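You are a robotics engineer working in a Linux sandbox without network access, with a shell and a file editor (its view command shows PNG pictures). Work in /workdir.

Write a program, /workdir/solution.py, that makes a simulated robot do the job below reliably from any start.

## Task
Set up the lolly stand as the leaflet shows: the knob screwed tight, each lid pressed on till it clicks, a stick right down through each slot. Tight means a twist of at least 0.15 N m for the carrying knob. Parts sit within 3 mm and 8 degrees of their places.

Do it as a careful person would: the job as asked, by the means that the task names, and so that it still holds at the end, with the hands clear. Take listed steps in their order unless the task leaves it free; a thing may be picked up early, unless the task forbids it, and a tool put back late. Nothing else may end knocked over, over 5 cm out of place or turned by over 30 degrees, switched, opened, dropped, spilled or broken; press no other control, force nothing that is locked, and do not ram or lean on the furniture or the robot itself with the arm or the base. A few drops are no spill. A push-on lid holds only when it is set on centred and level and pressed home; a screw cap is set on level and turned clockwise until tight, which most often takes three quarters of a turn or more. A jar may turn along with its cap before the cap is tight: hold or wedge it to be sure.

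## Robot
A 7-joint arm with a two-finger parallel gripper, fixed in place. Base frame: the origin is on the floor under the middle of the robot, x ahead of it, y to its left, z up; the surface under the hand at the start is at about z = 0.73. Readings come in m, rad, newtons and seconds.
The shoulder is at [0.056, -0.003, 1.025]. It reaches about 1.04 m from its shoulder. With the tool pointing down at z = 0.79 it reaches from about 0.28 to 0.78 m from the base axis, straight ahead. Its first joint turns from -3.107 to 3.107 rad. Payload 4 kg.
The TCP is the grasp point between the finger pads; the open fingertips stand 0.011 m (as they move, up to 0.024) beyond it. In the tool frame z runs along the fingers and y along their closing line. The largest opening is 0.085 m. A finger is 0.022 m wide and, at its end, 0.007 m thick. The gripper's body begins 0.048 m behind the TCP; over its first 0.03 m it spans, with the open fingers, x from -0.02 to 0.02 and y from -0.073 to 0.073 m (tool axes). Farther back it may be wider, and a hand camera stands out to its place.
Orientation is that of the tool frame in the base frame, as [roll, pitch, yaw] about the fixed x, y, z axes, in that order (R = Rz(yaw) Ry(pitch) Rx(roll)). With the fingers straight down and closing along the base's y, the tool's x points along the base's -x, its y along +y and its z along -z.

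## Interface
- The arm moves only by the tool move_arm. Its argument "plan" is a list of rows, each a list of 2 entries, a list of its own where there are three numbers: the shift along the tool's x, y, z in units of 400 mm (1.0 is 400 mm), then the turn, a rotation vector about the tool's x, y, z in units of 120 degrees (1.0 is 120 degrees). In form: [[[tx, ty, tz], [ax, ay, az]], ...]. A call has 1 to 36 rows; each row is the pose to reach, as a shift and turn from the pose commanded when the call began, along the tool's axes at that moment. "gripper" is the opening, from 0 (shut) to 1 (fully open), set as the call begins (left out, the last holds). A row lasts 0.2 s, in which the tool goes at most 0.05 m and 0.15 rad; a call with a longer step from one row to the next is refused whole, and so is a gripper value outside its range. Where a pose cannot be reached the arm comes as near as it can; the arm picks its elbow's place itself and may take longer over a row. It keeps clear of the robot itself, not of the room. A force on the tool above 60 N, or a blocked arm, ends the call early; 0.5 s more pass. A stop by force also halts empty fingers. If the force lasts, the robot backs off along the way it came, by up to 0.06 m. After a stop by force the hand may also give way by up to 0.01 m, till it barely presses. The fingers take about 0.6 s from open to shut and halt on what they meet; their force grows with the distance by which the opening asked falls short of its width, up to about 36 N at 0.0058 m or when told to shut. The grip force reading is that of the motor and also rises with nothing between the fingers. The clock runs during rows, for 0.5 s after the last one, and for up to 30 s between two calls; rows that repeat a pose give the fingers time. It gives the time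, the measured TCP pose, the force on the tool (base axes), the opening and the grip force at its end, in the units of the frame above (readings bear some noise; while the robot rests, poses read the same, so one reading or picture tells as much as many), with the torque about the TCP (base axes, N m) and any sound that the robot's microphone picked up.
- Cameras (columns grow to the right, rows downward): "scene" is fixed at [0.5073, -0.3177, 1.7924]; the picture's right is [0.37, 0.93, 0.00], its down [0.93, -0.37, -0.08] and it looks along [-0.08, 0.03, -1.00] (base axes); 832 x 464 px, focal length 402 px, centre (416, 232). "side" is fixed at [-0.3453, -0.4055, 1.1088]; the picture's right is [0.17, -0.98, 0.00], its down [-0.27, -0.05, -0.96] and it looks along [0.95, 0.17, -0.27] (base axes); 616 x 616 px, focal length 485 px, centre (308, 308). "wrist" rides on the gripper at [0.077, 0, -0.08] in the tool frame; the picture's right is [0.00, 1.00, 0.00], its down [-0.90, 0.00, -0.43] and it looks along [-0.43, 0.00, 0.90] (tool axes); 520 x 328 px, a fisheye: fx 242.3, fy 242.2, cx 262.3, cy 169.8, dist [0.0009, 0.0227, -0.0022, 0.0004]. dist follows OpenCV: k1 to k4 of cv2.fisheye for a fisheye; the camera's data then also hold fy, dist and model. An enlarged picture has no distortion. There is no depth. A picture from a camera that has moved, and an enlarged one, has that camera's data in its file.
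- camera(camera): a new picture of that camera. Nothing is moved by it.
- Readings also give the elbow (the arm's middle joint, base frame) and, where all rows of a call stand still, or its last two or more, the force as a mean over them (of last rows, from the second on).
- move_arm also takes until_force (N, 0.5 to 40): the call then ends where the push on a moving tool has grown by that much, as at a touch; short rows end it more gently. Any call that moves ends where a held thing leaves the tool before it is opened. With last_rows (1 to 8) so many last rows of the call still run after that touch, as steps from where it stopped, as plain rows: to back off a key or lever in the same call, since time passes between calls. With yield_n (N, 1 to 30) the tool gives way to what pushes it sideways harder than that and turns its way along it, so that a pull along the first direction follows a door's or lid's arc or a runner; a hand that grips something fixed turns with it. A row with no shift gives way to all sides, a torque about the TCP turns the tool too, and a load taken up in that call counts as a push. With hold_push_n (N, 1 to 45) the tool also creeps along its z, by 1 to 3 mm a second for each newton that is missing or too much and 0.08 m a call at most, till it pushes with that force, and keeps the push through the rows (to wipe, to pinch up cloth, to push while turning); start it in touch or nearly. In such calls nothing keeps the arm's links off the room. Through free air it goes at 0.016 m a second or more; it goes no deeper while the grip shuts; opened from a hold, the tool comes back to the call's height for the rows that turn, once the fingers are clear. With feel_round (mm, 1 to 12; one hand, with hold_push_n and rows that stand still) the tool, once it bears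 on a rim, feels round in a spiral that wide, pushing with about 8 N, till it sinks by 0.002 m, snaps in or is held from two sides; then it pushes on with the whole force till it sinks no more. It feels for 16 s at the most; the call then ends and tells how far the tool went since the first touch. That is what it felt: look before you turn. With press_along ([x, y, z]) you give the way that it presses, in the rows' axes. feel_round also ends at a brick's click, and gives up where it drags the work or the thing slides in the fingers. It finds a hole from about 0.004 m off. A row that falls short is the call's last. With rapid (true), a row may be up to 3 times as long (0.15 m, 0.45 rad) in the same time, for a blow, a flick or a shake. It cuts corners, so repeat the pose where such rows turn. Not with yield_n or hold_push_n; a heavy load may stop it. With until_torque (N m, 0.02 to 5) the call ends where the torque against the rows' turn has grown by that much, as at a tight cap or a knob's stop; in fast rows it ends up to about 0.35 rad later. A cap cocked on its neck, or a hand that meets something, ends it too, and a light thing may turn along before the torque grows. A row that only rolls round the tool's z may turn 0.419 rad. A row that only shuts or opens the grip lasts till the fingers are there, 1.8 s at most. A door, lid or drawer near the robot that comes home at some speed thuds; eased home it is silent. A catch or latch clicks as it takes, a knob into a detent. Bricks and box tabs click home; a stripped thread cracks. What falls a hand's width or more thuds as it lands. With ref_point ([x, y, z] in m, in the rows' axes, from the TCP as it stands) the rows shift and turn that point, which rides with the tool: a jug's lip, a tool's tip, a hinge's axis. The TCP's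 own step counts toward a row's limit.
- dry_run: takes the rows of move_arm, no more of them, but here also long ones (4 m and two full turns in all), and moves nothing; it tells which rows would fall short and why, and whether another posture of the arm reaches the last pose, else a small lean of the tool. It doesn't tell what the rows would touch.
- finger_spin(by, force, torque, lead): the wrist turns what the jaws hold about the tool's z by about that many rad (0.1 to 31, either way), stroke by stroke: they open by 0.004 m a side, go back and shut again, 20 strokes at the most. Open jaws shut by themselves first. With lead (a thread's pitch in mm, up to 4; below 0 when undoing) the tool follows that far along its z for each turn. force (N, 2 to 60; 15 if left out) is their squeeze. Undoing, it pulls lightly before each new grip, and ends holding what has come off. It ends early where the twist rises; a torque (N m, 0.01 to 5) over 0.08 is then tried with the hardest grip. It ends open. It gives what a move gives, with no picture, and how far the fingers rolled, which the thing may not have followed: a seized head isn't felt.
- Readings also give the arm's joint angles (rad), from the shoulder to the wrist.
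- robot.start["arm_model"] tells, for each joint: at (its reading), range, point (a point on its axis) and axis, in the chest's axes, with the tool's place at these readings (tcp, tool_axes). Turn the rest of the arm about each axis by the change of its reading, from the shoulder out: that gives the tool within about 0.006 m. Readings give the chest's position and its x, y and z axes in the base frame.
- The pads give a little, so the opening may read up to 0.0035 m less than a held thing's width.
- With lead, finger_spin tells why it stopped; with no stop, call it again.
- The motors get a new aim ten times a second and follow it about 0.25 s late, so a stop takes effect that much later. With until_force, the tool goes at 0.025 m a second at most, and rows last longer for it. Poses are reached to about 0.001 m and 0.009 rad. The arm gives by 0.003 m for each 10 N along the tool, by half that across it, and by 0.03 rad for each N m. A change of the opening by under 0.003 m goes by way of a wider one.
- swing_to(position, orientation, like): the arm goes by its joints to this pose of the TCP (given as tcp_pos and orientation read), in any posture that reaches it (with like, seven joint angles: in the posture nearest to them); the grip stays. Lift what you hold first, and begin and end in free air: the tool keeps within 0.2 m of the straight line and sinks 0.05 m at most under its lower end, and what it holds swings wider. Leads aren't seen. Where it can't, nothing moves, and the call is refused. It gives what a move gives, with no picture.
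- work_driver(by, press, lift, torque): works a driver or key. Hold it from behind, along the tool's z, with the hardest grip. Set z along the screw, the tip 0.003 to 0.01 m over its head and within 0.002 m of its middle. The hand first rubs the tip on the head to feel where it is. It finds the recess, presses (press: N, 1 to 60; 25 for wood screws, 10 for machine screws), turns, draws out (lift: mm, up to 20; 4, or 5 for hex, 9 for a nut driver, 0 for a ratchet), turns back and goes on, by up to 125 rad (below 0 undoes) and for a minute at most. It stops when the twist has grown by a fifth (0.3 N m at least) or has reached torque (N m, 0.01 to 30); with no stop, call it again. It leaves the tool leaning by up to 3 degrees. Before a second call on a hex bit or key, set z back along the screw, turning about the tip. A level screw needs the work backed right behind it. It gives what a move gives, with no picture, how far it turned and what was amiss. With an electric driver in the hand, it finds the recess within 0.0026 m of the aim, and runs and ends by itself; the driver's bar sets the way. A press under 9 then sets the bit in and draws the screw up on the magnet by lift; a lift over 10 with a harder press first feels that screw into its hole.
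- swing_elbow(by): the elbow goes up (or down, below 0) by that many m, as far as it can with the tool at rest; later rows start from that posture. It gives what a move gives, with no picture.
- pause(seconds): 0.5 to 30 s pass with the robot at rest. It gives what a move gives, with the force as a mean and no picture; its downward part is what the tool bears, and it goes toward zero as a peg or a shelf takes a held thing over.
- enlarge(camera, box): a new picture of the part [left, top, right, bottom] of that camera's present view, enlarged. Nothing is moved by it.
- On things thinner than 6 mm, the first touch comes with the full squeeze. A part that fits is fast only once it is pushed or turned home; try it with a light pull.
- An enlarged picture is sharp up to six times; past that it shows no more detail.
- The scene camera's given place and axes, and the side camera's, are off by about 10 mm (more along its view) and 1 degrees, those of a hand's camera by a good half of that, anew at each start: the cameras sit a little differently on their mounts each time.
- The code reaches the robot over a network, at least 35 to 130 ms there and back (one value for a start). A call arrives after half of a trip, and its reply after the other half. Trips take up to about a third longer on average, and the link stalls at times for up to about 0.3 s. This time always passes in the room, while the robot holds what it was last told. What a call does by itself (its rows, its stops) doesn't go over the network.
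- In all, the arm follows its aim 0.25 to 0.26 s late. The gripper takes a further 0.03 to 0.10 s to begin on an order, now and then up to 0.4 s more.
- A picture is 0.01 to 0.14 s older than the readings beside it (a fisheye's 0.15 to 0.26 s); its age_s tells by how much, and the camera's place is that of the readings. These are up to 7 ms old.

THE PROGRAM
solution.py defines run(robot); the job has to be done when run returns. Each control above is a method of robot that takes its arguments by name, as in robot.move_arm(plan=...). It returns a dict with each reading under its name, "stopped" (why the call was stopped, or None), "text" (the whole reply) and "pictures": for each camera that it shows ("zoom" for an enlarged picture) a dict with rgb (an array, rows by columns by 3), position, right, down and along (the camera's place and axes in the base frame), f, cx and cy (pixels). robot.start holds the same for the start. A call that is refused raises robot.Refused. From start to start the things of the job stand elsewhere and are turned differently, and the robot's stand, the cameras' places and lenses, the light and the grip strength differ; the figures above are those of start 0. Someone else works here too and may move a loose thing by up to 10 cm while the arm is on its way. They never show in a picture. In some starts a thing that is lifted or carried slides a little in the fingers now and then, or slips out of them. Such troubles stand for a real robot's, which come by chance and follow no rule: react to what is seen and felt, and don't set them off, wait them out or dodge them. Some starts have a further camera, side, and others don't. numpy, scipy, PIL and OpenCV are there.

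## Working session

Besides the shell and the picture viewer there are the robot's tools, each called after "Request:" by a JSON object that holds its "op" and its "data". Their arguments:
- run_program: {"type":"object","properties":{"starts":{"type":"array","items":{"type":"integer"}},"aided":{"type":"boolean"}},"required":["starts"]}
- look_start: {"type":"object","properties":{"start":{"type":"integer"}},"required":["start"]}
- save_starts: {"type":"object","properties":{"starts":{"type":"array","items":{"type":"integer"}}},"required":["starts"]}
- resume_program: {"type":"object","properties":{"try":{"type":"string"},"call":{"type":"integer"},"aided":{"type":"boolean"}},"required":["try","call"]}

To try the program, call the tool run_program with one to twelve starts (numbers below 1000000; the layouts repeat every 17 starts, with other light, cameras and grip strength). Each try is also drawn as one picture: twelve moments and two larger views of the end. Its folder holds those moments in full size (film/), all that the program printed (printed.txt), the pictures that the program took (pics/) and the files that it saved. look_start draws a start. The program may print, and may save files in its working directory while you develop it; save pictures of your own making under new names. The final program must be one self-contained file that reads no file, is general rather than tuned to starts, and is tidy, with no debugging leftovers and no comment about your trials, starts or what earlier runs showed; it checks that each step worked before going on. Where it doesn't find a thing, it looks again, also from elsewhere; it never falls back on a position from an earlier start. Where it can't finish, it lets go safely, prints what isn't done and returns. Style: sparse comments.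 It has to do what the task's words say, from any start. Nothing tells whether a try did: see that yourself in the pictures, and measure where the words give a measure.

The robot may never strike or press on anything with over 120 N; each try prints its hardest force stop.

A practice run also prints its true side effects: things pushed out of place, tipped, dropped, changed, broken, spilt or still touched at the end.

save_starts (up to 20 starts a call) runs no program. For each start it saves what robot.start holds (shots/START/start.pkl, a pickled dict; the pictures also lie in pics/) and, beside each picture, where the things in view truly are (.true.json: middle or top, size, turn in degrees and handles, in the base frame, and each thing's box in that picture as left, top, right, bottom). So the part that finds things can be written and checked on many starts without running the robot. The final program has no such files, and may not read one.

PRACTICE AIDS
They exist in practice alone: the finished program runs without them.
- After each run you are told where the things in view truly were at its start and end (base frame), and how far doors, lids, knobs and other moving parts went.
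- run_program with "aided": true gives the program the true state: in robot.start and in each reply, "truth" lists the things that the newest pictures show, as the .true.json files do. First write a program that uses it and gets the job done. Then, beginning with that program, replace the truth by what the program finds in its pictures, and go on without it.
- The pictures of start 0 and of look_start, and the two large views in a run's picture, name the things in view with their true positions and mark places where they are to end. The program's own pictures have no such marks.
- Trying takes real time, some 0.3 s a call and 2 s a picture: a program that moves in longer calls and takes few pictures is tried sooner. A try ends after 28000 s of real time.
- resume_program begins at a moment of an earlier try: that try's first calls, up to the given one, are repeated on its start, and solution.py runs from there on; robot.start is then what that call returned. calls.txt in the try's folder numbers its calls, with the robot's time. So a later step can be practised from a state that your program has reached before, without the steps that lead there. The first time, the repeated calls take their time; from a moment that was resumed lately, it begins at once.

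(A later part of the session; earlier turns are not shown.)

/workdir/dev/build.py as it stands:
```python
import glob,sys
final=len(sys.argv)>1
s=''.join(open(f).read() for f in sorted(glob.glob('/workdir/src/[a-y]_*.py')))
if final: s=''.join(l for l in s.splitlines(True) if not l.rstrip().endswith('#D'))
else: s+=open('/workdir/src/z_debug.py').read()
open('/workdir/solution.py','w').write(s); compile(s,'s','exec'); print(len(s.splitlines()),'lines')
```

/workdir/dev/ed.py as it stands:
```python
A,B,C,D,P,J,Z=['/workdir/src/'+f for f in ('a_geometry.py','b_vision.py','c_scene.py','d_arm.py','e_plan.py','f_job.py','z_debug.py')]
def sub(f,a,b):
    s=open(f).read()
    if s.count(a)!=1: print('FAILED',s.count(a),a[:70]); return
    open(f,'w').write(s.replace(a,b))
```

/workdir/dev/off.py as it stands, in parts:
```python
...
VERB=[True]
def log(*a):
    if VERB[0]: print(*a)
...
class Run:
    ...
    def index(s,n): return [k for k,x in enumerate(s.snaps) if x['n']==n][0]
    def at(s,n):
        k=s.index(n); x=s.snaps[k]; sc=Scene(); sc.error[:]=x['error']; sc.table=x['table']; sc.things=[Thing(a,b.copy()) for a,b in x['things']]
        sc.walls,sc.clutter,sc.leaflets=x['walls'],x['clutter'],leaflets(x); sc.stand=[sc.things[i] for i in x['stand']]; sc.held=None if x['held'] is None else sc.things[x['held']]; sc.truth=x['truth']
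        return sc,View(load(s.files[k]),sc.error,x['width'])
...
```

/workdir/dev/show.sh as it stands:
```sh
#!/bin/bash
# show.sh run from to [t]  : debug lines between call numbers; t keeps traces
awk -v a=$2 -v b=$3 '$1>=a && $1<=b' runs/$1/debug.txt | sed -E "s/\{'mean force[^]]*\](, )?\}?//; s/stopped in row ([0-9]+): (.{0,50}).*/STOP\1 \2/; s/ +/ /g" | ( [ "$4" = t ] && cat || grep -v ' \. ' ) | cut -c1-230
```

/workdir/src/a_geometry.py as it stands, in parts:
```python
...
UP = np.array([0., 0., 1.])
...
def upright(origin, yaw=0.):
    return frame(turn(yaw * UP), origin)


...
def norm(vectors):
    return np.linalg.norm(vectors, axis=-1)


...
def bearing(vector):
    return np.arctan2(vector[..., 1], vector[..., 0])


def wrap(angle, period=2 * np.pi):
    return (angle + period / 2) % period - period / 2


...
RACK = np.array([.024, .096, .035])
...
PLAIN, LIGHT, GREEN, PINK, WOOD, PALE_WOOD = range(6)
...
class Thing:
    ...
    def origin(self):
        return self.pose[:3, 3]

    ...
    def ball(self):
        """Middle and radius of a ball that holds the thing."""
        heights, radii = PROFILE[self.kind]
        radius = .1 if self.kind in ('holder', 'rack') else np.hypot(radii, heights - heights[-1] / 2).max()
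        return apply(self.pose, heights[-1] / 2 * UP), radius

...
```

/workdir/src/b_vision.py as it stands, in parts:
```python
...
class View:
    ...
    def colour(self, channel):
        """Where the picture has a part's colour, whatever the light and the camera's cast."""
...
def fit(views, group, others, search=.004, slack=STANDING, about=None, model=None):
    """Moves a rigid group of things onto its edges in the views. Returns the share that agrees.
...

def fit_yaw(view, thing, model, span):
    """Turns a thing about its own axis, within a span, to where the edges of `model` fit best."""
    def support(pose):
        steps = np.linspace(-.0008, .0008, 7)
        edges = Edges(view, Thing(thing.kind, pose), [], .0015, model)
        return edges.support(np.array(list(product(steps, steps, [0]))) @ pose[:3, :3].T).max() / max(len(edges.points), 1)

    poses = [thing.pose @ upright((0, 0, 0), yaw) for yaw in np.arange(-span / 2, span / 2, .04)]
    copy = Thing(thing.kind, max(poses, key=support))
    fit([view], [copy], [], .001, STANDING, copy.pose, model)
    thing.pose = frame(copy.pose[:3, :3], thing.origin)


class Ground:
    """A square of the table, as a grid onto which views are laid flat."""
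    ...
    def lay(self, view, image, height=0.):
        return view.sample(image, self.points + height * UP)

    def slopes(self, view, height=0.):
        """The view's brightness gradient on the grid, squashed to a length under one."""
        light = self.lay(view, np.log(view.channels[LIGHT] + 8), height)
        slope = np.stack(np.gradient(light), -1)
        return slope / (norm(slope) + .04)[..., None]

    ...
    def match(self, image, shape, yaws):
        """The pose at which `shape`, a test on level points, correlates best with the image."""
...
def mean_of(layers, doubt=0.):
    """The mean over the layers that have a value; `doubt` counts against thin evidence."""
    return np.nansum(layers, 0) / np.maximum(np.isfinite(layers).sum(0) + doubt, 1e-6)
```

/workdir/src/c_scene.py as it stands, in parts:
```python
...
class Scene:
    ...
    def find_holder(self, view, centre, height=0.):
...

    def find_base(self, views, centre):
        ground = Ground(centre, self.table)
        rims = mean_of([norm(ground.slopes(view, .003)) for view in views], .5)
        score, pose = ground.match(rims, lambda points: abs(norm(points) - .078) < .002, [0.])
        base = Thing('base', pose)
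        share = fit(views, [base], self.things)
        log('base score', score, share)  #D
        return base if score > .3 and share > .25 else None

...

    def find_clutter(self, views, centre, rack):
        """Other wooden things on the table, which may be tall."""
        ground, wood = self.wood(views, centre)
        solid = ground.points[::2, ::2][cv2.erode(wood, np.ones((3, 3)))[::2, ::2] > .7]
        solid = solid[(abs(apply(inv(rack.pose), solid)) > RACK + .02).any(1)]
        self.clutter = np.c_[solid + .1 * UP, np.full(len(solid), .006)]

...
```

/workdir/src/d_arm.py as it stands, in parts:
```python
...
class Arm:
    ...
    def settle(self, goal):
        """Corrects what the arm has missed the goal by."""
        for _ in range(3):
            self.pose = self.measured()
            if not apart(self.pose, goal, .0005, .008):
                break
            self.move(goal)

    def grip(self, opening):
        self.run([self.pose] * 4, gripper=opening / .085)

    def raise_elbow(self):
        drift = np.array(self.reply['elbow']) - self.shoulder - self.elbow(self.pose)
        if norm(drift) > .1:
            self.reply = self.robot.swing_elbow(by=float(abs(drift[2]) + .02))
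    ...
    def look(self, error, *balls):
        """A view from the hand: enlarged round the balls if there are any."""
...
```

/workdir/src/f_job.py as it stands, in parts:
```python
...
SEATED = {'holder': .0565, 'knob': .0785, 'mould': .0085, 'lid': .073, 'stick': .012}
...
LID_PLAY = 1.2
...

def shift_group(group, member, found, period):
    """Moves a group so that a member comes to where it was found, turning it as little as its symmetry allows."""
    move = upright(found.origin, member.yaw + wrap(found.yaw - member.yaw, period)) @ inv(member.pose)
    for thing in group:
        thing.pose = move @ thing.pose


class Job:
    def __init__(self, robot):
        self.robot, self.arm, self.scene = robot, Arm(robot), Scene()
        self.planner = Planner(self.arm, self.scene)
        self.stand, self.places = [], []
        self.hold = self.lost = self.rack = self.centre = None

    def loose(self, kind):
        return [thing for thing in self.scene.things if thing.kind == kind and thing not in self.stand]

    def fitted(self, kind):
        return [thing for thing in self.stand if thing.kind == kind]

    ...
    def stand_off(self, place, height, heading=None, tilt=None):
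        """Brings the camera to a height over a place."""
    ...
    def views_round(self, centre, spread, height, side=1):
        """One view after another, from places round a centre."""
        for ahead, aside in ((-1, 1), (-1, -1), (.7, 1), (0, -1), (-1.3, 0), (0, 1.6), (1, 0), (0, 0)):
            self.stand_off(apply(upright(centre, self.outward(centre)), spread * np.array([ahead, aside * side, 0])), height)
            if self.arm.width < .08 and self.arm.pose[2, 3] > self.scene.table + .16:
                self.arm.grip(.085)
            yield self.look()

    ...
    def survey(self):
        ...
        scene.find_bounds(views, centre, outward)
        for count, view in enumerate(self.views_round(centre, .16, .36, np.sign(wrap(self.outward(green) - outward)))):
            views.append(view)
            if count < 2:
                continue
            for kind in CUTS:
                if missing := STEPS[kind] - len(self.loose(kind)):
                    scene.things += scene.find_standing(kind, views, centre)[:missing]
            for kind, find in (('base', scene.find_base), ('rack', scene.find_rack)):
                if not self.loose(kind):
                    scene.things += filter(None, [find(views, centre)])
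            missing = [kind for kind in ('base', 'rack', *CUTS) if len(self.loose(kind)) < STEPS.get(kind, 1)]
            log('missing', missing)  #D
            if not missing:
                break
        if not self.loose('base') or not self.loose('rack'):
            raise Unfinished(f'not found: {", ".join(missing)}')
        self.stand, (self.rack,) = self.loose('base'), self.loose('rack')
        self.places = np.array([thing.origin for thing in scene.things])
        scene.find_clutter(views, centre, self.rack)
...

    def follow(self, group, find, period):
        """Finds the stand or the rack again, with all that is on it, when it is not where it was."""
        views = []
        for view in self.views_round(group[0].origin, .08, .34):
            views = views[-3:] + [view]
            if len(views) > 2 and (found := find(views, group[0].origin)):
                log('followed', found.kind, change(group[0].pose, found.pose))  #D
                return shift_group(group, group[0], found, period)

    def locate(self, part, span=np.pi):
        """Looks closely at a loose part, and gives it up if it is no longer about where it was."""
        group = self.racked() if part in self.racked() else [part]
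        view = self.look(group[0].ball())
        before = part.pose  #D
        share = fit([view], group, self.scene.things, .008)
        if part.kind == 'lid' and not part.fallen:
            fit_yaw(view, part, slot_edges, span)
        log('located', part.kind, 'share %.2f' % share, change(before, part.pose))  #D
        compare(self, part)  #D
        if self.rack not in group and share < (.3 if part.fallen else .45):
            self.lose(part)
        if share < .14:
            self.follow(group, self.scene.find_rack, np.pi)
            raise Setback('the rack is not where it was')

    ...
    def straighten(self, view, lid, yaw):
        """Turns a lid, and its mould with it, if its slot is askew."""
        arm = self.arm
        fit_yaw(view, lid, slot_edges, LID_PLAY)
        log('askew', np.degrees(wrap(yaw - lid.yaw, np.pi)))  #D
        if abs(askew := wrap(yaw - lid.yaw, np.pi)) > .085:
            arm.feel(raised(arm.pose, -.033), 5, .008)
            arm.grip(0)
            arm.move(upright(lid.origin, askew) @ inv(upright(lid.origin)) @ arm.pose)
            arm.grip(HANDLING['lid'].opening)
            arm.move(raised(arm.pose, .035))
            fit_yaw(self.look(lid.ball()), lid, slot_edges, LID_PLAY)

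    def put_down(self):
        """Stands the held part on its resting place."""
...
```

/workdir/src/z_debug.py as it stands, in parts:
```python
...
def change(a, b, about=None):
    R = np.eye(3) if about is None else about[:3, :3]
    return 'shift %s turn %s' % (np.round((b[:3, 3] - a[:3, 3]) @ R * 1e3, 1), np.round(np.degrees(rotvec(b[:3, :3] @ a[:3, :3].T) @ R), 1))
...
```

```bash
cd /workdir && for r in 48 50 52 54; do echo == $r; grep -E 'TEST|followed|stand share|SETBACK|base score|holder score|askew|stand share|  stand |vs truth (base|holder)' runs/021_start$r/debug.txt | grep -v ' \. ' | cut -c1-150 | awk '/TEST SHIFT/{c=1} c' | grep -vE 'stand share 0\.[5-9]. shift' | tail -n 42; done
```

```text
== 48
172  482.4 holder score 0.3378
172  482.4 stand share 0.7971
172  482.4    vs truth base [ 0.6 -0.2  0.6] yaw -0.2 tilt 0.0 0
172  482.4    vs truth holder [ 0.5 -0.7  0.3] yaw 0.1 tilt 0.0 0
172  482.4 SETBACK the stand is not where it was
182  500.4    vs truth holder [ 0.4 -1.   0.3] yaw -0.0 tilt 0.0 0
199  528.8    vs truth holder [ 0.2 -0.8  0.3] yaw 0.5 tilt 0.0 0
215  556.9    vs truth holder [ 0.5 -0.3  0.3] yaw -0.0 tilt 0.0 0
231  584.5    vs truth holder [ 1.3 -0.4  0.3] yaw 0.4 tilt 0.0 0
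258  631.9 askew -0.4205
269  653.4 TEST ASKEW
269  653.4 stand share 0.49 shift [-1.1  0.  -0. ] turn [-0.   0.   0.2]
271  656.5 TEST ASKEW
271  656.5 stand share 0.48 shift [ 0.1  0.1 -0. ] turn [-0.  0. -0.]
279  668.6 askew 12.4206
306  718.8 askew -1.0109
314  739.5 TEST SHIFT base [-0.0275 -0.0923  0.    ] 0.0203
318  747.4 stand share 0.04 shift [-5.9 -0.9  0. ] turn [ 0.   0.  -0.4]
326  765.5 holder score 0.1666
326  765.5 stand share 0.035
333  776.2 base score 0.2548 0.2169
335  779.1 base score 0.2665 0.2211
337  781.9 base score 0.2533 0.1909
339  784.9 base score 0.2567 0.2321
341  787.6 base score 0.2563 0.2422
343  790.3 base score 0.2507 0.2676
345  792.6 holder score 0.1929
345  792.6 stand share 0.0429
351  801.8 base score 0.2522 0.234
353  804.7 base score 0.2634 0.2241
355  807.4 base score 0.2484 0.2349
357  810.3 base score 0.2496 0.2064
359  813.0 base score 0.2453 0.2188
361  815.6 base score 0.2416 0.2306
363  818.1 holder score 0.1921
363  818.1 stand share 0.0406
369  827.3 base score 0.2443 0.2095
371  830.2 base score 0.2561 0.2047
373  833.0 base score 0.2436 0.184
375  836.1 base score 0.2479 0.1674
377  839.0 base score 0.2483 0.1759
379  841.5 base score 0.2471 0.1991
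== 50
 50  102.7    vs truth base [ 0.4 -0.6  0. ] yaw 0.1 tilt 0.0 0
 50  102.7 SETBACK the stand is not where it was
 53  108.8    vs truth holder [ 0.5 -0.9  0.3] yaw 0.4 tilt 0.0 0
 57  113.0    vs truth holder [ 0.6 -0.7  0.3] yaw 0.4 tilt 0.0 0
 61  119.2    vs truth holder [ 0.3 -0.2  0.3] yaw -0.1 tilt 0.3 0
 61  119.2    vs truth base [ 0.1 -0.3  0. ] yaw 0.1 tilt 0.0 0
 69  131.0    vs truth holder [ 0.9 -0.1 -0.2] yaw 0.4 tilt 0.0 0
 71  133.3 holder score 0.3345
 71  133.3 stand share 0.8878
 71  133.3    vs truth base [-0.1 -0.4  0. ] yaw 0.1 tilt 0.0 0
 71  133.3    vs truth holder [ 0.7 -0.2 -0.2] yaw 0.4 tilt 0.0 0
 80  146.5    vs truth base [-0.3 -0.2  0. ] yaw 0.1 tilt 0.0 0
108  375.8 holder score 0.3552
108  375.8 stand share 0.7138
108  375.8    vs truth base [-0.3  0.1  0. ] yaw -0.2 tilt 0.0 0
108  375.8    vs truth holder [ 0.4 -0.7 -0.2] yaw 0.1 tilt 0.0 0
117  390.5    vs truth holder [ 0.2 -0.8 -0.2] yaw 0.1 tilt 0.0 0
131  415.9    vs truth holder [-0.1 -1.1 -0.2] yaw 0.0 tilt 0.0 0
144  440.0 TEST SHIFT base [-0.0393  0.0849  0.    ] 0.022
147  445.4 stand share 0.05 shift [ 3.7 -4.  -0. ] turn [ 0.  -0.  -0.3]
155  460.9 holder score 0.1826
155  460.9 stand share 0.0486
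162  471.0 base score 0.3101 0.3618
162  471.0 followed base shift [ 40.2 -80.1  -0. ] turn [  0.    0.  -13.9]
164  474.0 holder score 0.2378
164  474.0 stand share 0.1307
170  482.3 base score 0.2477 0.4118
172  485.2 base score 0.2722 0.4472
174  488.1 base score 0.2795 0.4422
176  491.2 base score 0.2942 0.4583
178  494.1 base score 0.2937 0.46
180  496.6 base score 0.3031 0.4528
180  496.6 followed base shift [ 0.6  0.8 -0. ] turn [  0.    0.  -13.9]
182  499.1 holder score 0.2404
182  499.1 stand share 0.1476
188  507.3 base score 0.2522 0.4527
190  510.1 base score 0.2734 0.4569
192  513.0 base score 0.2786 0.4359
194  516.0 base score 0.2913 0.466
196  518.8 base score 0.2906 0.455
198  521.4 base score 0.3023 0.4907
198  521.4 followed base shift [ 1.4  1.1 -0. ] turn [  0.    0.  -13.9]
== 52
161  468.0 base score 0.3164 0.3662
161  468.0 followed base shift [-45.4 -73.4  -0. ] turn [ 0.   0.  31.8]
163  471.1 holder score 0.2094
163  471.1 stand share 0.8269
163  471.1    vs truth base [-0.2  0.9  0.9] yaw 0.1 tilt 0.0 0
163  471.1    vs truth holder [0.2 0.9 0.6] yaw 0.0 tilt 0.0 0
163  471.1 SETBACK the stand is not where it was
173  487.7    vs truth holder [0.2 0.5 0.6] yaw 0.2 tilt 0.0 0
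190  515.6    vs truth holder [0.6 1.  0.6] yaw -0.3 tilt 0.0 0
207  544.9    vs truth holder [0.3 1.2 0.6] yaw -0.3 tilt 0.0 0
222  573.4    vs truth holder [0.  0.4 0.6] yaw 0.1 tilt 0.0 0
249  624.1 askew 0.167
260  650.8 TEST ASKEW
262  653.8 TEST ASKEW
268  663.0 askew 13.0588
291  704.0 askew -0.1624
299  720.6 TEST SHIFT base [0.0282 0.0773 0.    ] 0.0388
303  728.6 stand share 0.06 shift [-4.1 -3.5  0. ] turn [-0.  -0.  -0.2]
310  745.2 holder score 0.1768
310  745.2 stand share 0.0589
317  756.1 base score 0.2717 0.2407
319  759.0 base score 0.275 0.2735
321  761.8 base score 0.2413 0.2578
323  764.7 base score 0.2338 0.1164
325  767.4 base score 0.2187 0.1346
327  769.9 base score 0.2259 0.1422
329  772.3 holder score 0.1871
329  772.3 stand share 0.1561
335  781.5 base score 0.284 0.3484
337  784.4 base score 0.2859 0.3186
339  787.2 base score 0.2594 0.3117
341  790.2 base score 0.2445 0.3368
343  792.9 base score 0.22 0.3122
345  795.5 base score 0.2187 0.1655
347  798.0 holder score 0.1697
347  798.0 stand share 0.1796
353  807.1 base score 0.2804 0.3268
355  810.0 base score 0.2824 0.3
357  812.9 base score 0.2573 0.2895
359  815.8 base score 0.242 0.3
361  818.6 base score 0.2183 0.2723
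363  821.2 base score 0.2193 0.1868
== 54
 34   66.9    vs truth holder [0.2 0.2 0.7] yaw 0.1 tilt 0.1 0
 39   76.8 stand share 0.1935
 46   85.7 base score 0.5716 0.6714
 46   85.7 followed base shift [ -6.7 -64.2   0. ] turn [ 0. -0. 12.]
 48   88.8 stand share 0.7986
 49   88.8    vs truth base [ 0.8  0.5 -0.1] yaw -0.3 tilt 0.0 0
 49   88.8 SETBACK the stand is not where it was
 52   94.7    vs truth holder [0.8 0.1 0.2] yaw -0.1 tilt 0.0 0
 55   97.6    vs truth holder [-0.   0.1  0.2] yaw -0.0 tilt 0.0 0
 59  103.3    vs truth holder [-0.1 -0.2  1.1] yaw -1.1 tilt 0.1 0
 59  103.3    vs truth base [ 0.3  1.  -0.1] yaw -0.3 tilt 0.0 0
 69  119.8    vs truth holder [ 0.1  0.2 -0.3] yaw 0.1 tilt 0.0 0
 71  122.1 holder score 0.3078
 71  122.1 stand share 0.8651
 71  122.1    vs truth base [ 0.   0.  -0.1] yaw -0.4 tilt 0.0 0
 71  122.1    vs truth holder [ 0.8  0.3 -0.3] yaw 0.1 tilt 0.0 0
 80  134.2    vs truth base [-0.6 -0.  -0.1] yaw -0.3 tilt 0.0 0
106  358.0 holder score 0.283
106  358.0 stand share 0.7782
106  358.0    vs truth base [ 0.2  0.4 -0.1] yaw 0.2 tilt 0.0 0
106  358.0    vs truth holder [-0.   0.6 -0.3] yaw -0.3 tilt 0.0 0
115  377.0    vs truth holder [-0.1  0.9 -0.3] yaw -0.1 tilt 0.0 0
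132  406.3    vs truth holder [-0.7 -0.3 -0.3] yaw 0.0 tilt 0.0 0
146  430.2 TEST SHIFT base [-0.003  -0.0524  0.    ] 0.0148
149  434.5 stand share 0.10 shift [3.7 4.1 0. ] turn [ 0.   0.  -1.6]
156  447.7 holder score 0.2771
156  447.7 stand share 0.0849
163  456.9 base score 0.2948 0.416
165  459.7 base score 0.3014 0.4051
165  459.7 followed base shift [-9.6 46.   0. ] turn [-0.  -0.  15.4]
167  462.6 holder score 0.2459
167  462.6 stand share 0.1731
173  470.4 base score 0.2628 0.4493
175  473.2 base score 0.2813 0.492
177  475.9 base score 0.3044 0.4339
177  475.9 followed base shift [0.6 0.5 0. ] turn [-0.   0.  15.7]
179  478.6 holder score 0.2327
179  478.6 stand share 0.1715
185  486.5 base score 0.2684 0.4593
187  489.4 base score 0.2857 0.4526
189  492.2 base score 0.3051 0.4564
189  492.2 followed base shift [ 0.9  0.8 -0. ] turn [-0.   0.  15.7]
```

```bash
cd /workdir && cat dev/off.py; grep -n -B12 -A14 'SETBACK the holder is not' runs/015_start55/debug.txt | grep -v ' \. ' | cut -c1-170; sed -n '326,345p' runs/021_start48/calls.txt | cut -c1-150; ls runs/021_start48/pics | sed -n '60,100p' | tr '\n' ' '
```

```text
import sys,glob,json,pickle,time,re,numpy as np
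np.set_printoptions(precision=4,suppress=True,linewidth=200)
from PIL import Image
VERB=[True]
def log(*a):
    if VERB[0]: print(*a)
for f in sorted(glob.glob('/workdir/src/[a-y]_*.py')): exec(compile(open(f).read(),f,'exec'))
def truth(s):
    return json.load(open(f'/workdir/shots/{s%17}/pics/000_scene.true.json'))['things']
def load(f):
    p=json.load(open(f[:-4]+'.json')); p['rgb']=np.array(Image.open(f).convert('RGB')); return p
def overlay(view,things,others=None,scale=1):
    im=cv2.resize(view.raw,None,fx=scale,fy=scale,interpolation=cv2.INTER_CUBIC)
    for t in things:
        e=Edges(view,t,things if others is None else others,.0015)
        for p,ok in zip(view.project(e.points),e.agreeing()):
            cv2.circle(im,tuple((((p+.5)*scale-.5)*16).astype(int)),16,(0,0,255) if ok else (255,0,0),-1,cv2.LINE_AA,4)
    return im
def sheet(ims,cols,out='/workdir/pics/a.png'):
    H=max(i.shape[0] for i in ims); W=max(i.shape[1] for i in ims)
    ims=[np.pad(i,((0,H-i.shape[0]),(0,W-i.shape[1]),(0,0))) for i in ims]
    while len(ims)%cols: ims.append(ims[0]*0)
    Image.fromarray(np.vstack([np.hstack(ims[j:j+cols]) for j in range(0,len(ims),cols)])).save(out)
class Run:
    def __init__(s,d):
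        s.d=d=(glob.glob(f'/workdir/runs/{d}') or glob.glob(f'/workdir/runs/{d}*'))[0]; s.snaps=pickle.load(open(d+'/snaps.pkl','rb'))
        s.files=sorted([f for f in glob.glob(d+'/pics/*.png') if not f.split('/')[-1].startswith('000') and 'scene' not in f and 'side' not in f],key=lambda f:int(f.split('/')[-1].split('_')[0]))
    def index(s,n): return [k for k,x in enumerate(s.snaps) if x['n']==n][0]
    def at(s,n):
        k=s.index(n); x=s.snaps[k]; sc=Scene(); sc.error[:]=x['error']; sc.table=x['table']; sc.things=[Thing(a,b.copy()) for a,b in x['things']]
        sc.walls,sc.clutter,sc.leaflets=x['walls'],x['clutter'],leaflets(x); sc.stand=[sc.things[i] for i in x['stand']]; sc.held=None if x['held'] is None else sc.things[x['held']]; sc.truth=x['truth']
        return sc,View(load(s.files[k]),sc.error,x['width'])
    def views(s,error,a=0,b=None): return [View(load(f),error,x['width']) for f,x in list(zip(s.files,s.snaps))[a:b]]

def leaflets(x):
    if 'leaflets' in x: return x['leaflets']
    L=x['leaflet']
    if not len(L): return []
    yaw=bearing(L[23,:3]-L[0,:3]); return [upright(L[0,:3]-turn(yaw*UP)@LEAFLET[0],yaw)]
45- 19   38.1    vs truth stick [ 1.3 -1.1  1.3] yaw 0.1 tilt 0.0 1
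46- 19   38.1    vs truth stick [ 1.3 -1.1  1.3] yaw 0.1 tilt 0.0 1
47- 19   38.1    vs truth stick [1.4 0.9 1.3] yaw 0.1 tilt 0.0 1
48- 19   38.1    vs truth stick [ 1.4 -1.1  1.3] yaw 0.1 tilt 0.0 1
49- 19   38.1    vs truth stick [1.4 0.9 1.3] yaw 0.1 tilt 0.0 1
50- 19   38.1    vs truth stick [ 1.5 -1.1  1.3] yaw 0.1 tilt 0.0 1
52- 21   48.4 stand share 0.9375
53- 22   48.4    vs truth base [ 0.6 -0.2  1. ] yaw 0.2 tilt 0.0 0
54- 22   48.4 grip holder [0.7256 0.2578 0.7313] tilt 0.12 heading 0.39 cost 0.468
56- 24   53.0 located holder share 0.15 shift [ 6.4 -1.7  0. ] turn [ 0.  -0.   0.1]
57: 24   53.0 SETBACK the holder is not where it was
62- 31   61.7 holder score 0.3988
63- 31   61.7 grip holder [0.6992 0.2858 0.7313] tilt 0.12 heading 0.5314 cost 0.4793
65- 33   65.8 located holder share 0.96 shift [ 0.5  0.6 -0. ] turn [-0.  -0.   0.1]
66- 33   65.8    vs truth holder [0.7 0.4 1.3] yaw -0.5 tilt 0.0 0
69- 36   68.9 located holder share 0.92 shift [-0.1 -0.2 -0. ] turn [-0.  0.  0.]
70- 36   68.9    vs truth holder [0.6 0.2 1.3] yaw -0.5 tilt 0.0 0
326 765.5 s enlarge
327 769.6 s move_arm
328 771.2 s move_arm
329 771.3 s camera
330 773.5 s move_arm
331 773.6 s camera
332 776.2 s move_arm
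333 776.3 s camera
334 779.1 s move_arm
335 779.2 s camera
336 781.9 s move_arm
337 782.0 s camera
338 784.9 s move_arm
339 785.0 s camera
340 787.6 s move_arm
341 787.7 s camera
342 790.3 s move_arm
343 790.4 s camera
344 792.6 s move_arm
345 792.7 s enlarge
084_zoom.png 088_zoom.json 088_zoom.png 091_zoom.json 091_zoom.png 096_zoom.json 096_zoom.png 128_zoom.json 128_zoom.png 130_zoom.json 130_zoom.png 132_zoom.json 132_zoom.png 135_zoom.json 135_zoom.png 140_zoom.json 140_zoom.png 148_zoom.json 148_zoom.png 151_zoom.json 151_zoom.png 154_zoom.json 154_zoom.png 158_zoom.json 158_zoom.png 167_zoom.json 167_zoom.png 169_zoom.json 169_zoom.png 172_zoom.json 172_zoom.png 176_zoom.json 176_zoom.png 180_zoom.json 180_zoom.png 185_zoom.json 185_zoom.png 188_wrist.json 188_wrist.png 190_wrist.json 190_wrist.png 
```

```bash
cd /workdir && cat > dev/t_follow.py <<'E'
exec(open('/workdir/dev/off.py').read())
VERB[0]=False
for name,ns,true in (('021_start48',(329,331,333,335,337,339,341,343),(.656,.108)),('021_start52',(313,315,317,319,321,323,325,327),(.613,.022)),('021_start50',(158,160,162),(.668,.123)),('021_start54',(159,161,163,165),(.673,.107))):
    R=Run(name); have=[x['n'] for x in R.snaps]
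    ns=[n for n in ns if n in have]
    sc,_=R.at(ns[0]); views=[]
    for n in ns:
        views=views[-3:]+[R.at(n)[1]]
        if len(views)<3: continue
        ground=Ground(sc.stand[0].origin,sc.table)
        rims=mean_of([norm(ground.slopes(v,.003)) for v in views],.5)
        score,pose=ground.match(rims,lambda p: abs(norm(p)-.078)<.002,[0.])
        print(name,n,round(score,3),np.round((pose[:2,3]-true)*1e3))
E
python dev/t_follow.py
```

```text
021_start48 333 0.255 [2. 1.]
021_start48 335 0.266 [2. 1.]
021_start48 337 0.253 [2. 1.]
021_start48 339 0.257 [2. 1.]
021_start48 341 0.256 [2. 1.]
021_start48 343 0.251 [2. 1.]
021_start52 317 0.272 [ 4. -1.]
021_start52 319 0.275 [1. 2.]
021_start52 321 0.241 [1. 2.]
021_start52 323 0.234 [14.  7.]
021_start52 325 0.219 [14.  7.]
021_start52 327 0.226 [14.  4.]
021_start50 162 0.31 [ 2. -0.]
021_start54 163 0.295 [ 1. -0.]
021_start54 165 0.301 [1. 2.]
```

```bash
cd /workdir && python - <<'E'
exec(open('dev/ed.py').read())
s=open(C).read()
a=s.index('    def find_base(self'); b=s.index('    def find_clutter(')
s=s[:a]+'''    def wood(self, views, centre, half=.6):
        ground = Ground(centre, self.table, half, .004)
        return ground, mean_of([ground.lay(view, view.colour(WOOD), RACK[2] - .005) for view in views], .3)

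    def sight(self, kind, views, centre, half):
        """How well the rack or the stand's base shows at its likeliest pose, and that pose."""
        if kind == 'rack':
            ground, wood = self.wood(views, centre, half)
            return ground.match(wood, lambda points: (abs(points) < RACK).all(-1), np.radians(np.arange(0, 180, 4)))
        ground = Ground(centre, self.table, half)
        rims = mean_of([norm(ground.slopes(view, .003)) for view in views], .5)
        return ground.match(rims, lambda points: abs(norm(points) - .078) < .002, [0.])

    def find_fixture(self, kind, views, centre):
        least_score, search, least_share = {'base': (.3, .004, .25), 'rack': (.5, .008, .2)}[kind]
        score, pose = self.sight(kind, views, centre, .6)
        thing = Thing(kind, pose)
        share = fit(views, [thing], self.things, search)
        log(kind, 'score', score, share)  #D
        return [thing] if score > least_score and share > least_share else []

'''+s[b:]
open(C,'w').write(s)
sub(J,'''            for kind, find in (('base', scene.find_base), ('rack', scene.find_rack)):
                if not self.loose(kind):
                    scene.things += filter(None, [find(views, centre)])
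''','''            for kind in ('base', 'rack'):
                if not self.loose(kind):
                    scene.things += scene.find_fixture(kind, views, centre)
''')
s=open(J).read()
a=s.index('def shift_group('); b=s.index('class Job:')
s=s[:a]+s[b:]
a=s.index('    def follow(self'); b=s.index('    def locate(self')
s=s[:a]+'''    def follow(self, group, side=1):
        """Finds the stand or the rack again, with all that is on it, when it is not where it was."""
        lead = group[0]
        views = list(islice(self.views_round(lead.origin, .08, .34, side), 4))
        score, pose = self.scene.sight(lead.kind, views, lead.origin, .25)
        log('followed', lead.kind, score, change(lead.pose, pose))  #D
        if score > .2:
            by = wrap(bearing(pose[:3, 0]) - lead.yaw, np.pi) if lead is self.rack else 0.
            move = upright(pose[:3, 3], by) @ inv(upright(lead.origin))
            for thing in group:
                thing.pose = move @ thing.pose

'''+s[b:]
open(J,'w').write(s)
sub(J,"self.follow(group, self.scene.find_rack, np.pi)","self.follow(group)")
sub(J,'''        for _ in range(3):
            self.stand_off(base.origin, .27, tilt=.5)
            view = self.look((base.origin + .04 * UP, .1))
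            for holder in self.fitted('holder'):
                if found := scene.find_holder(view, base.origin, SEATED['holder']):
                    shift_group(self.stand, holder, found, np.pi / 3)
            share = [fit([view], self.stand, scene.things, search) for search in (.008, .003)][-1]
            log('stand share', share)  #D
            if share > .35:
                break
            self.follow(self.stand, scene.find_base, .001)
''','''        for side in (1, -1, 1, -1):
            self.stand_off(base.origin, .27, tilt=.5)
            if fit_turned(self.look((base.origin + .04 * UP, .1)), self.stand, scene.things) > .35:
                break
            self.follow(self.stand, side)
''')
sub(B,'''def fit_yaw(view''','''def fit_turned(view, group, others):
    """Fits a standing group that may have been turned about its first thing. Returns the share that agrees."""
    axis, starts, trials = upright(group[0].origin), [thing.pose for thing in group], []
    for yaw in sorted(np.linspace(-.49, .49, 15), key=abs):
        for thing, start in zip(group, starts):
            thing.pose = axis @ upright((0, 0, 0), yaw) @ inv(axis) @ start
        share = [fit([view], group, others, search) for search in (.008, .003)][-1]
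        trials.append((share, [thing.pose for thing in group]))
        if share > .65:
            break
    share, poses = max(trials, key=lambda trial: trial[0])
    log('stand shares', np.round([trial[0] for trial in trials], 2))  #D
    for thing, pose in zip(group, poses):
        thing.pose = pose
    return share


def fit_yaw(view''')
E
cat > dev/t_follow.py <<'E'
exec(open('/workdir/dev/off.py').read())
for name,ns in (('021_start50',(108,155,164,182)),('021_start54',(106,156,167)),('021_start52',(163,310,329,347)),('021_start48',(172,326))):
    R=Run(name)
    for n in ns:
        sc,v=R.at(n); t=time.time()
        sh=fit_turned(v,sc.stand,sc.things)
        tr=[x for x in sc.truth if 'holder' in x['name']][0]
        print(name,n,len(sc.stand),round(sh,2),np.round((sc.stand[1].origin[:2]-tr['centre'][:2])*1e3,1),round(wrap(np.degrees(sc.stand[1].yaw)-tr['yaw'],60),1),round(time.time()-t,1))
E
python dev/t_follow.py
```

```text
stand shares [0.75]
021_start50 108 3 0.75 [ 0.5 -0.7] 0.1 0.4
stand shares [0.05 0.06 0.06 0.05 0.05 0.07 0.07 0.07 0.04 0.07 0.05 0.08 0.05 0.06 0.09]
021_start50 155 5 0.09 [-35.2  75.5] -19.4 10.6
stand shares [0.13 0.12 0.19 0.12 0.32 0.12 0.69]
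021_start50 164 5 0.69 [ 0.6 -0.8] 0.1 4.9
stand shares [0.15 0.12 0.18 0.16 0.31 0.13 0.75]
021_start50 182 5 0.75 [ 0.4 -0.9] 0.0 5.1
stand shares [0.78]
021_start54 106 3 0.78 [-0.   0.6] -0.3 0.3
stand shares [0.08 0.06 0.08 0.06 0.09 0.08 0.07 0.08 0.09 0.08 0.12 0.15 0.12 0.12 0.12]
021_start54 156 5 0.15 [ -6.2 -37.7] -24.0 11.5
stand shares [0.17 0.17 0.29 0.16 0.33 0.18 0.82]
021_start54 167 5 0.82 [-0.1  0.5] -0.3 5.3
stand shares [0.83]
021_start52 163 5 0.83 [0.2 0.9] 0.0 0.8
stand shares [0.06 0.04 0.05 0.04 0.05 0.05 0.05 0.04 0.05 0.03 0.05 0.05 0.05 0.04 0.06]
021_start52 310 12 0.06 [11.7 64.5] -3.9 24.5
stand shares [0.16 0.17 0.08 0.08 0.06 0.07 0.05 0.05 0.06 0.05 0.07 0.05 0.04 0.05 0.07]
021_start52 329 12 0.17 [ 0.3 63. ] 0.0 22.4
stand shares [0.18 0.18 0.17 0.16 0.16 0.07 0.16 0.07 0.06 0.05 0.04 0.04 0.05 0.06 0.05]
021_start52 347 12 0.18 [ 2.3 59.2] -4.0 27.7
stand shares [0.29 0.79]
021_start48 172 5 0.79 [ 0.5 -0.7] 0.1 1.5
stand shares [0.04 0.03 0.04 0.03 0.18 0.03 0.17 0.03 0.17 0.03 0.17 0.03 0.18 0.18 0.03]
021_start48 326 12 0.18 [ -24.7 -102.2] -5.4 23.8
```

```bash
cd /workdir && python - <<'E'
exec(open('dev/ed.py').read())
sub(B,'''Returns the share that agrees."""
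    axis, starts, trials = upright(group[0].origin), [thing.pose for thing in group], []
''','''Returns whether it fits."""
    axis, starts = upright(group[0].origin), [thing.pose for thing in group]
    trials = [(.35, starts)]
''')
sub(B,'''    share, poses = max(trials, key=lambda trial: trial[0])
''','''    poses = max(trials, key=lambda trial: trial[0])[1]
''')
sub(B,'''        thing.pose = pose
    return share
''','''        thing.pose = pose
    return poses is not starts
''')
sub(J,"self.stand, scene.things) > .35:","self.stand, scene.things):")
sub(J,"""            fit_yaw(self.look(lid.ball()), lid, slot_edges, LID_PLAY)
""","""            fit_yaw(self.look(lid.ball()), lid, slot_edges, LID_PLAY)
            log('askew after', np.degrees(wrap(yaw - lid.yaw, np.pi)))  #D
""")
E
grep -n "find_holder" src/*.py; python dev/build.py; dev/show.sh 021_start48 277 290 t | cut -c1-200
```

```text
src/c_scene.py:43:    def find_holder(self, view, centre, height=0.):
src/c_scene.py:56:            if holder := self.find_holder(view, centre, height):
src/f_job.py:192:                if kind == 'holder' and (holder := scene.find_holder(view, centre)):
1710 lines
277 667.4 . 4 {'gripper': 0.6352941176470588} [0.6976 0.1558 0.8271] d [0. 0. 0.] F [0.2, 1.1, -0.2] M -0.02 w 0.054 j [ 0.2 1. -0.2 0.9 0.2 1.2 0.3] 
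278 668.6 . 3 {} [0.6977 0.1564 0.863 ] d [0.1 0.6 0.9] F [0.2, 0.0, 0.6] M 0.01 w 0.054 j [ 0.2 1. -0.2 0.8 0.1 1.3 0.3] 
279 668.6 seated lid share 0.99 shift [ 0.2 0. -0.6] turn [-0. 0. 0.]
279 668.6 askew 12.4206
280 671.0 . 6 {'until_force': 5} [0.6989 0.155 0.8288] d [ 0.6 -1.3 -1.3] F [-0.8, -0.3, 0.7] M -0.02 w 0.054 j [ 0.2 1. -0.2 0.9 0.2 1.2 0.3] 
281 672.6 . 4 {'gripper': 0.0} [0.6985 0.1551 0.8293] d [ 0.2 -1.2 -0.8] F [-0.3, -0.8, 0.6] M 0.04 w 0.0438 j [ 0.2 1. -0.2 0.9 0.2 1.2 0.3] 
282 674.0 . 4 {} [0.6981 0.1556 0.8293] d [ 0. -0.9 -0.8] F [0.1, -0.5, 1.8] M 0.0 w 0.0438 j [ 0.2 1. -0.2 0.9 0.2 1.2 0.5] 
283 675.6 . 4 {'gripper': 0.6352941176470588} [0.6983 0.1556 0.8286] d [ 0.2 -0.9 -1.5] F [-0.5, -0.3, -0.4] M -0.03 w 0.0541 j [ 0.2 1. -0.2 0.9 0.2 1.2 0.5] 
284 676.8 . 3 {} [0.7001 0.1542 0.8642] d [ 2. -2.3 -0.9] F [0.6, -0.3, -0.6] M 0.0 w 0.0541 j [ 0.2 1. -0.2 0.8 0.2 1.3 0.5] 
285 676.8 grip lid [0.2989 0.3375 0.7308] tilt 0 heading 2.0944 cost 0.5417
286 684.0 . 18 {'gripper': 0.6352941176470588} [0.2961 0.3366 0.7848] d [-2.8 -0.9 0.8] F [-0.2, -0.3, -0.4] M -0.03 w 0.0541 j [ 0.6 0.7 -0.5 2. 0.5 0.6 0.7] 
287 684.0 located lid share 0.88 shift [ 0.1 -1.2 -0. ] turn [-0. 0. 37.4]
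287 684.0 vs truth lid [0.1 0.3 0.8] yaw -0.6 tilt 0.0 0
287 684.0 grip lid [0.2991 0.3363 0.7308] tilt 0 heading -0.3947 cost 0.5612
288 692.0 . 28 {'gripper': 0.6352941176470588} [0.2994 0.3366 0.7829] d [ 0.3 0.3 -1.1] F [-0.3, 1.6, 0.6] M 0.02 w 0.0541 j [ 1. 0.6 0.1 2. -0.1 0.5 -1.2] 
289 692.0 located lid share 0.93 shift [ 0.5 0.4 -0. ] turn [0. 0. 1.]
289 692.0 vs truth lid [0.6 0.6 0.8] yaw 0.4 tilt 0.0 0
290 694.4 . 5 {'until_force': 5} [0.2987 0.3366 0.754 ] d [-0.9 -0. 0. ] F [-0.7, -0.4, -0.8] M -0.02 w 0.0541 j [ 1. 0.7 0.1 2. -0.2 0.5 -1.2] 
```

Request:
{"op": "run_program", "data": {"starts": [48,50,52,54], "aided": true}}

```text
start 48: the program ran to its end; ended at 169 s after 101 calls; force stops 0; side effects: none; picture: runs/022_start48/film.png
truly, at the start (base frame, m): lolly stand base middle [0.656, 0.107, 0.777], turned 49.0 degrees; ring holder middle [0.725, 0.35, 0.741], turned -60.0 degrees; lolly mould middle [0.514, -0.136, 0.767], turned -109.0 degrees; lolly stick middle [0.748, -0.038, 0.795], turned 1.0 degrees; lolly mould middle [0.491, 0.033, 0.767], turned -121.0 degrees; lolly stick middle [0.748, -0.07, 0.795], turned 1.0 degrees; lolly mould middle [0.355, -0.096, 0.767], turned -37.0 degrees; lolly stick middle [0.749, -0.104, 0.795], turned 1.0 degrees; lolly mould middle [0.639, -0.246, 0.767], turned 53.0 degrees; lolly stick middle [0.749, -0.134, 0.795], turned 1.0 degrees; lolly mould middle [0.383, 0.042, 0.767], turned -163.0 degrees; lolly stick middle [0.75, -0.168, 0.795], turned 1.0 degrees; lolly mould middle [0.665, -0.062, 0.767], turned 143.0 degrees; lolly stick middle [0.75, -0.198, 0.795], turned 1.0 degrees; carrying knob middle [0.454, 0.113, 0.759], turned 9.0 degrees; mould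 lid middle [0.299, 0.336, 0.741], turned 38.0 degrees
truly, at the end (base frame, m): lolly stand base middle [0.656, 0.107, 0.777], turned 49.0 degrees; ring holder middle [0.656, 0.107, 0.798], turned -65.0 degrees; lolly mould middle [0.514, -0.136, 0.767], turned -109.0 degrees; lolly stick middle [0.748, -0.038, 0.795], turned 1.0 degrees; lolly mould middle [0.491, 0.033, 0.767], turned -121.0 degrees; lolly stick middle [0.748, -0.07, 0.795], turned 1.0 degrees; lolly mould middle [0.355, -0.096, 0.767], turned -37.0 degrees; lolly stick middle [0.749, -0.104, 0.795], turned 1.0 degrees; lolly mould middle [0.639, -0.246, 0.767], turned 53.0 degrees; lolly stick middle [0.749, -0.134, 0.795], turned 1.0 degrees; lolly mould middle [0.383, 0.042, 0.767], turned -163.0 degrees; lolly stick middle [0.75, -0.168, 0.795], turned 1.0 degrees; lolly mould middle [0.665, -0.062, 0.767], turned 143.0 degrees; lolly stick middle [0.75, -0.198, 0.795], turned 1.0 degrees; carrying knob middle [0.454, 0.113, 0.759], turned 9.0 degrees; mould lid middle [0.299, 0.336, 0.741], turned 38.0 degrees
Stopped: a holder is nowhere to be seen.
Not fitted: 1 x holder, 1 x knob, 6 x mould, 6 x lid, 6 x stick.

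start 50: the program ran to its end; ended at 1646 s after 768 calls; force stops 0; side effects: none; picture: runs/022_start50/film.png
truly, at the start (base frame, m): lolly stand base middle [0.666, 0.122, 0.777], turned 2.0 degrees; ring holder middle [0.735, 0.352, 0.741], turned -59.0 degrees; lolly mould middle [0.441, 0.069, 0.767], turned -77.0 degrees; lolly stick middle [0.695, -0.067, 0.795], turned 9.0 degrees; lolly mould middle [0.523, -0.088, 0.767], turned -170.0 degrees; lolly stick middle [0.7, -0.099, 0.795], turned 9.0 degrees; lolly mould middle [0.535, 0.112, 0.767], turned 180.0 degrees; lolly stick middle [0.705, -0.133, 0.795], turned 9.0 degrees; lolly mould middle [0.471, -0.185, 0.767], turned 76.0 degrees; lolly stick middle [0.709, -0.162, 0.795], turned 9.0 degrees; lolly mould middle [0.438, -0.105, 0.767], turned -3.0 degrees; lolly stick middle [0.714, -0.196, 0.795], turned 9.0 degrees; lolly mould middle [0.392, -0.229, 0.767], turned 86.0 degrees; lolly stick middle [0.719, -0.226, 0.795], turned 9.0 degrees; carrying knob middle [0.515, 0.187, 0.759], turned -125.0 degrees; mould lid middle [0.338, 0.277, 0.741], turned 20.0 degrees
truly, at the end (base frame, m): lolly stand base middle [0.666, 0.121, 0.777], turned 2.0 degrees; ring holder middle [0.667, 0.121, 0.798], turned -58.0 degrees; lolly mould middle [0.634, 0.173, 0.776], turned -6.0 degrees; lolly stick middle [0.727, 0.122, 0.799], turned 3.0 degrees; lolly mould middle [0.727, 0.122, 0.776], turned -149.0 degrees; lolly stick middle [0.7, 0.068, 0.799], turned 3.0 degrees; lolly mould middle [0.604, 0.118, 0.776], turned 177.0 degrees; lolly stick middle [0.635, 0.172, 0.799], turned 2.0 degrees; lolly mould middle [0.637, 0.065, 0.776], turned -18.0 degrees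; lolly stick middle [0.603, 0.118, 0.799], turned 4.0 degrees; lolly mould middle [0.7, 0.068, 0.776], turned 5.0 degrees; lolly stick middle [0.637, 0.065, 0.799], turned 2.0 degrees; lolly mould middle [0.696, 0.175, 0.776], turned 141.0 degrees; lolly stick middle [0.695, 0.174, 0.799], turned 3.0 degrees; carrying knob middle [0.666, 0.121, 0.838], turned 170.0 degrees; mould lid middle [0.637, 0.065, 0.814], turned 2.0 degrees
The lolly stand is set up.

start 52: the program ran to its end; ended at 1394 s after 624 calls; force stops 0; side effects: none; picture: runs/022_start52/film.png
truly, at the start (base frame, m): lolly stand base middle [0.615, 0.023, 0.777], turned -90.0 degrees; ring holder middle [0.725, 0.25, 0.741], turned -60.0 degrees; lolly mould middle [0.451, -0.222, 0.767], turned -119.0 degrees; lolly stick middle [0.727, -0.104, 0.795], turned -5.0 degrees; lolly mould middle [0.736, -0.025, 0.767], turned 9.0 degrees; lolly stick middle [0.724, -0.136, 0.795], turned -5.0 degrees; lolly mould middle [0.689, -0.349, 0.767], turned -178.0 degrees; lolly stick middle [0.721, -0.17, 0.795], turned -5.0 degrees; lolly mould middle [0.502, -0.144, 0.767], turned -165.0 degrees; lolly stick middle [0.718, -0.2, 0.795], turned -5.0 degrees; lolly mould middle [0.587, -0.196, 0.767], turned 72.0 degrees; lolly stick middle [0.715, -0.234, 0.795], turned -5.0 degrees; lolly mould middle [0.803, -0.304, 0.767], turned -67.0 degrees; lolly stick middle [0.712, -0.263, 0.795], turned -5.0 degrees; carrying knob middle [0.381, -0.053, 0.759], turned -146.0 degrees; mould lid middle [0.474, 0.273, 0.741], turned 92.0 degrees
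truly, at the end (base frame, m): lolly stand base middle [0.608, 0.022, 0.777], turned -89.0 degrees; ring holder middle [0.608, 0.023, 0.798], turned -89.0 degrees; lolly mould middle [0.607, 0.086, 0.776], turned 2.0 degrees; lolly stick middle [0.556, -0.009, 0.799], turned 31.0 degrees; lolly mould middle [0.556, -0.01, 0.776], turned 78.0 degrees; lolly stick middle [0.663, -0.006, 0.799], turned 31.0 degrees; lolly mould middle [0.662, -0.006, 0.776], turned -109.0 degrees; lolly stick middle [0.608, 0.087, 0.799], turned 30.0 degrees; lolly mould middle [0.611, -0.038, 0.776], turned 121.0 degrees; lolly stick middle [0.611, -0.039, 0.799], turned 32.0 degrees; lolly mould middle [0.661, 0.056, 0.776], turned 125.0 degrees; lolly stick middle [0.661, 0.056, 0.799], turned 32.0 degrees; lolly mould middle [0.555, 0.054, 0.776], turned -55.0 degrees; lolly stick middle [0.554, 0.054, 0.799], turned 31.0 degrees; carrying knob middle [0.608, 0.022, 0.838], turned -151.0 degrees; mould lid middle [0.556, -0.01, 0.814], turned 31.0 degrees
The lolly stand is set up.

start 54: the program ran to its end; ended at 1441 s after 664 calls; force stops 0; side effects: none; picture: runs/022_start54/film.png
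truly, at the start (base frame, m): lolly stand base middle [0.671, 0.107, 0.777], turned -87.0 degrees; ring holder middle [0.735, 0.348, 0.741], turned -60.0 degrees; lolly mould middle [0.486, 0.137, 0.767], turned -85.0 degrees; lolly stick middle [0.725, -0.061, 0.795], turned -1.0 degrees; lolly mould middle [0.839, -0.227, 0.767], turned -14.0 degrees; lolly stick middle [0.724, -0.093, 0.795], turned -1.0 degrees; lolly mould middle [0.398, -0.125, 0.767], turned 34.0 degrees; lolly stick middle [0.724, -0.127, 0.795], turned -1.0 degrees; lolly mould middle [0.529, -0.055, 0.767], turned 119.0 degrees; lolly stick middle [0.724, -0.157, 0.795], turned -1.0 degrees; lolly mould middle [0.54, 0.025, 0.767], turned -154.0 degrees; lolly stick middle [0.723, -0.191, 0.795], turned -1.0 degrees; lolly mould middle [0.584, -0.153, 0.767], turned -94.0 degrees; lolly stick middle [0.723, -0.221, 0.795], turned -1.0 degrees; carrying knob middle [0.418, 0.095, 0.759], turned -21.0 degrees; mould lid middle [0.487, 0.442, 0.741], turned -176.0 degrees
truly, at the end (base frame, m): lolly stand base middle [0.672, 0.107, 0.777], turned -87.0 degrees; ring holder middle [0.672, 0.107, 0.798], turned -88.0 degrees; lolly mould middle [0.728, 0.079, 0.776], turned -88.0 degrees; lolly stick middle [0.725, -0.061, 0.795], turned -1.0 degrees; lolly mould middle [0.62, 0.074, 0.776], turned 9.0 degrees; lolly stick middle [0.724, -0.093, 0.795], turned -1.0 degrees; lolly mould middle [0.67, 0.17, 0.776], turned 104.0 degrees; lolly stick middle [0.724, -0.127, 0.795], turned -1.0 degrees; lolly mould middle [0.725, 0.141, 0.776], turned 158.0 degrees; lolly stick middle [0.724, -0.157, 0.795], turned -1.0 degrees; lolly mould middle [0.618, 0.135, 0.776], turned 178.0 degrees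; lolly stick middle [0.723, -0.191, 0.795], turned -1.0 degrees; lolly mould middle [0.675, 0.046, 0.776], turned -121.0 degrees; lolly stick middle [0.723, -0.221, 0.795], turned -1.0 degrees; carrying knob middle [0.672, 0.107, 0.838], turned -40.0 degrees; mould lid middle [0.618, 0.135, 0.814], turned 31.0 degrees
Stopped: the lid cannot be set in as it is held.
Not fitted: 2 x lid, 6 x stick.
```

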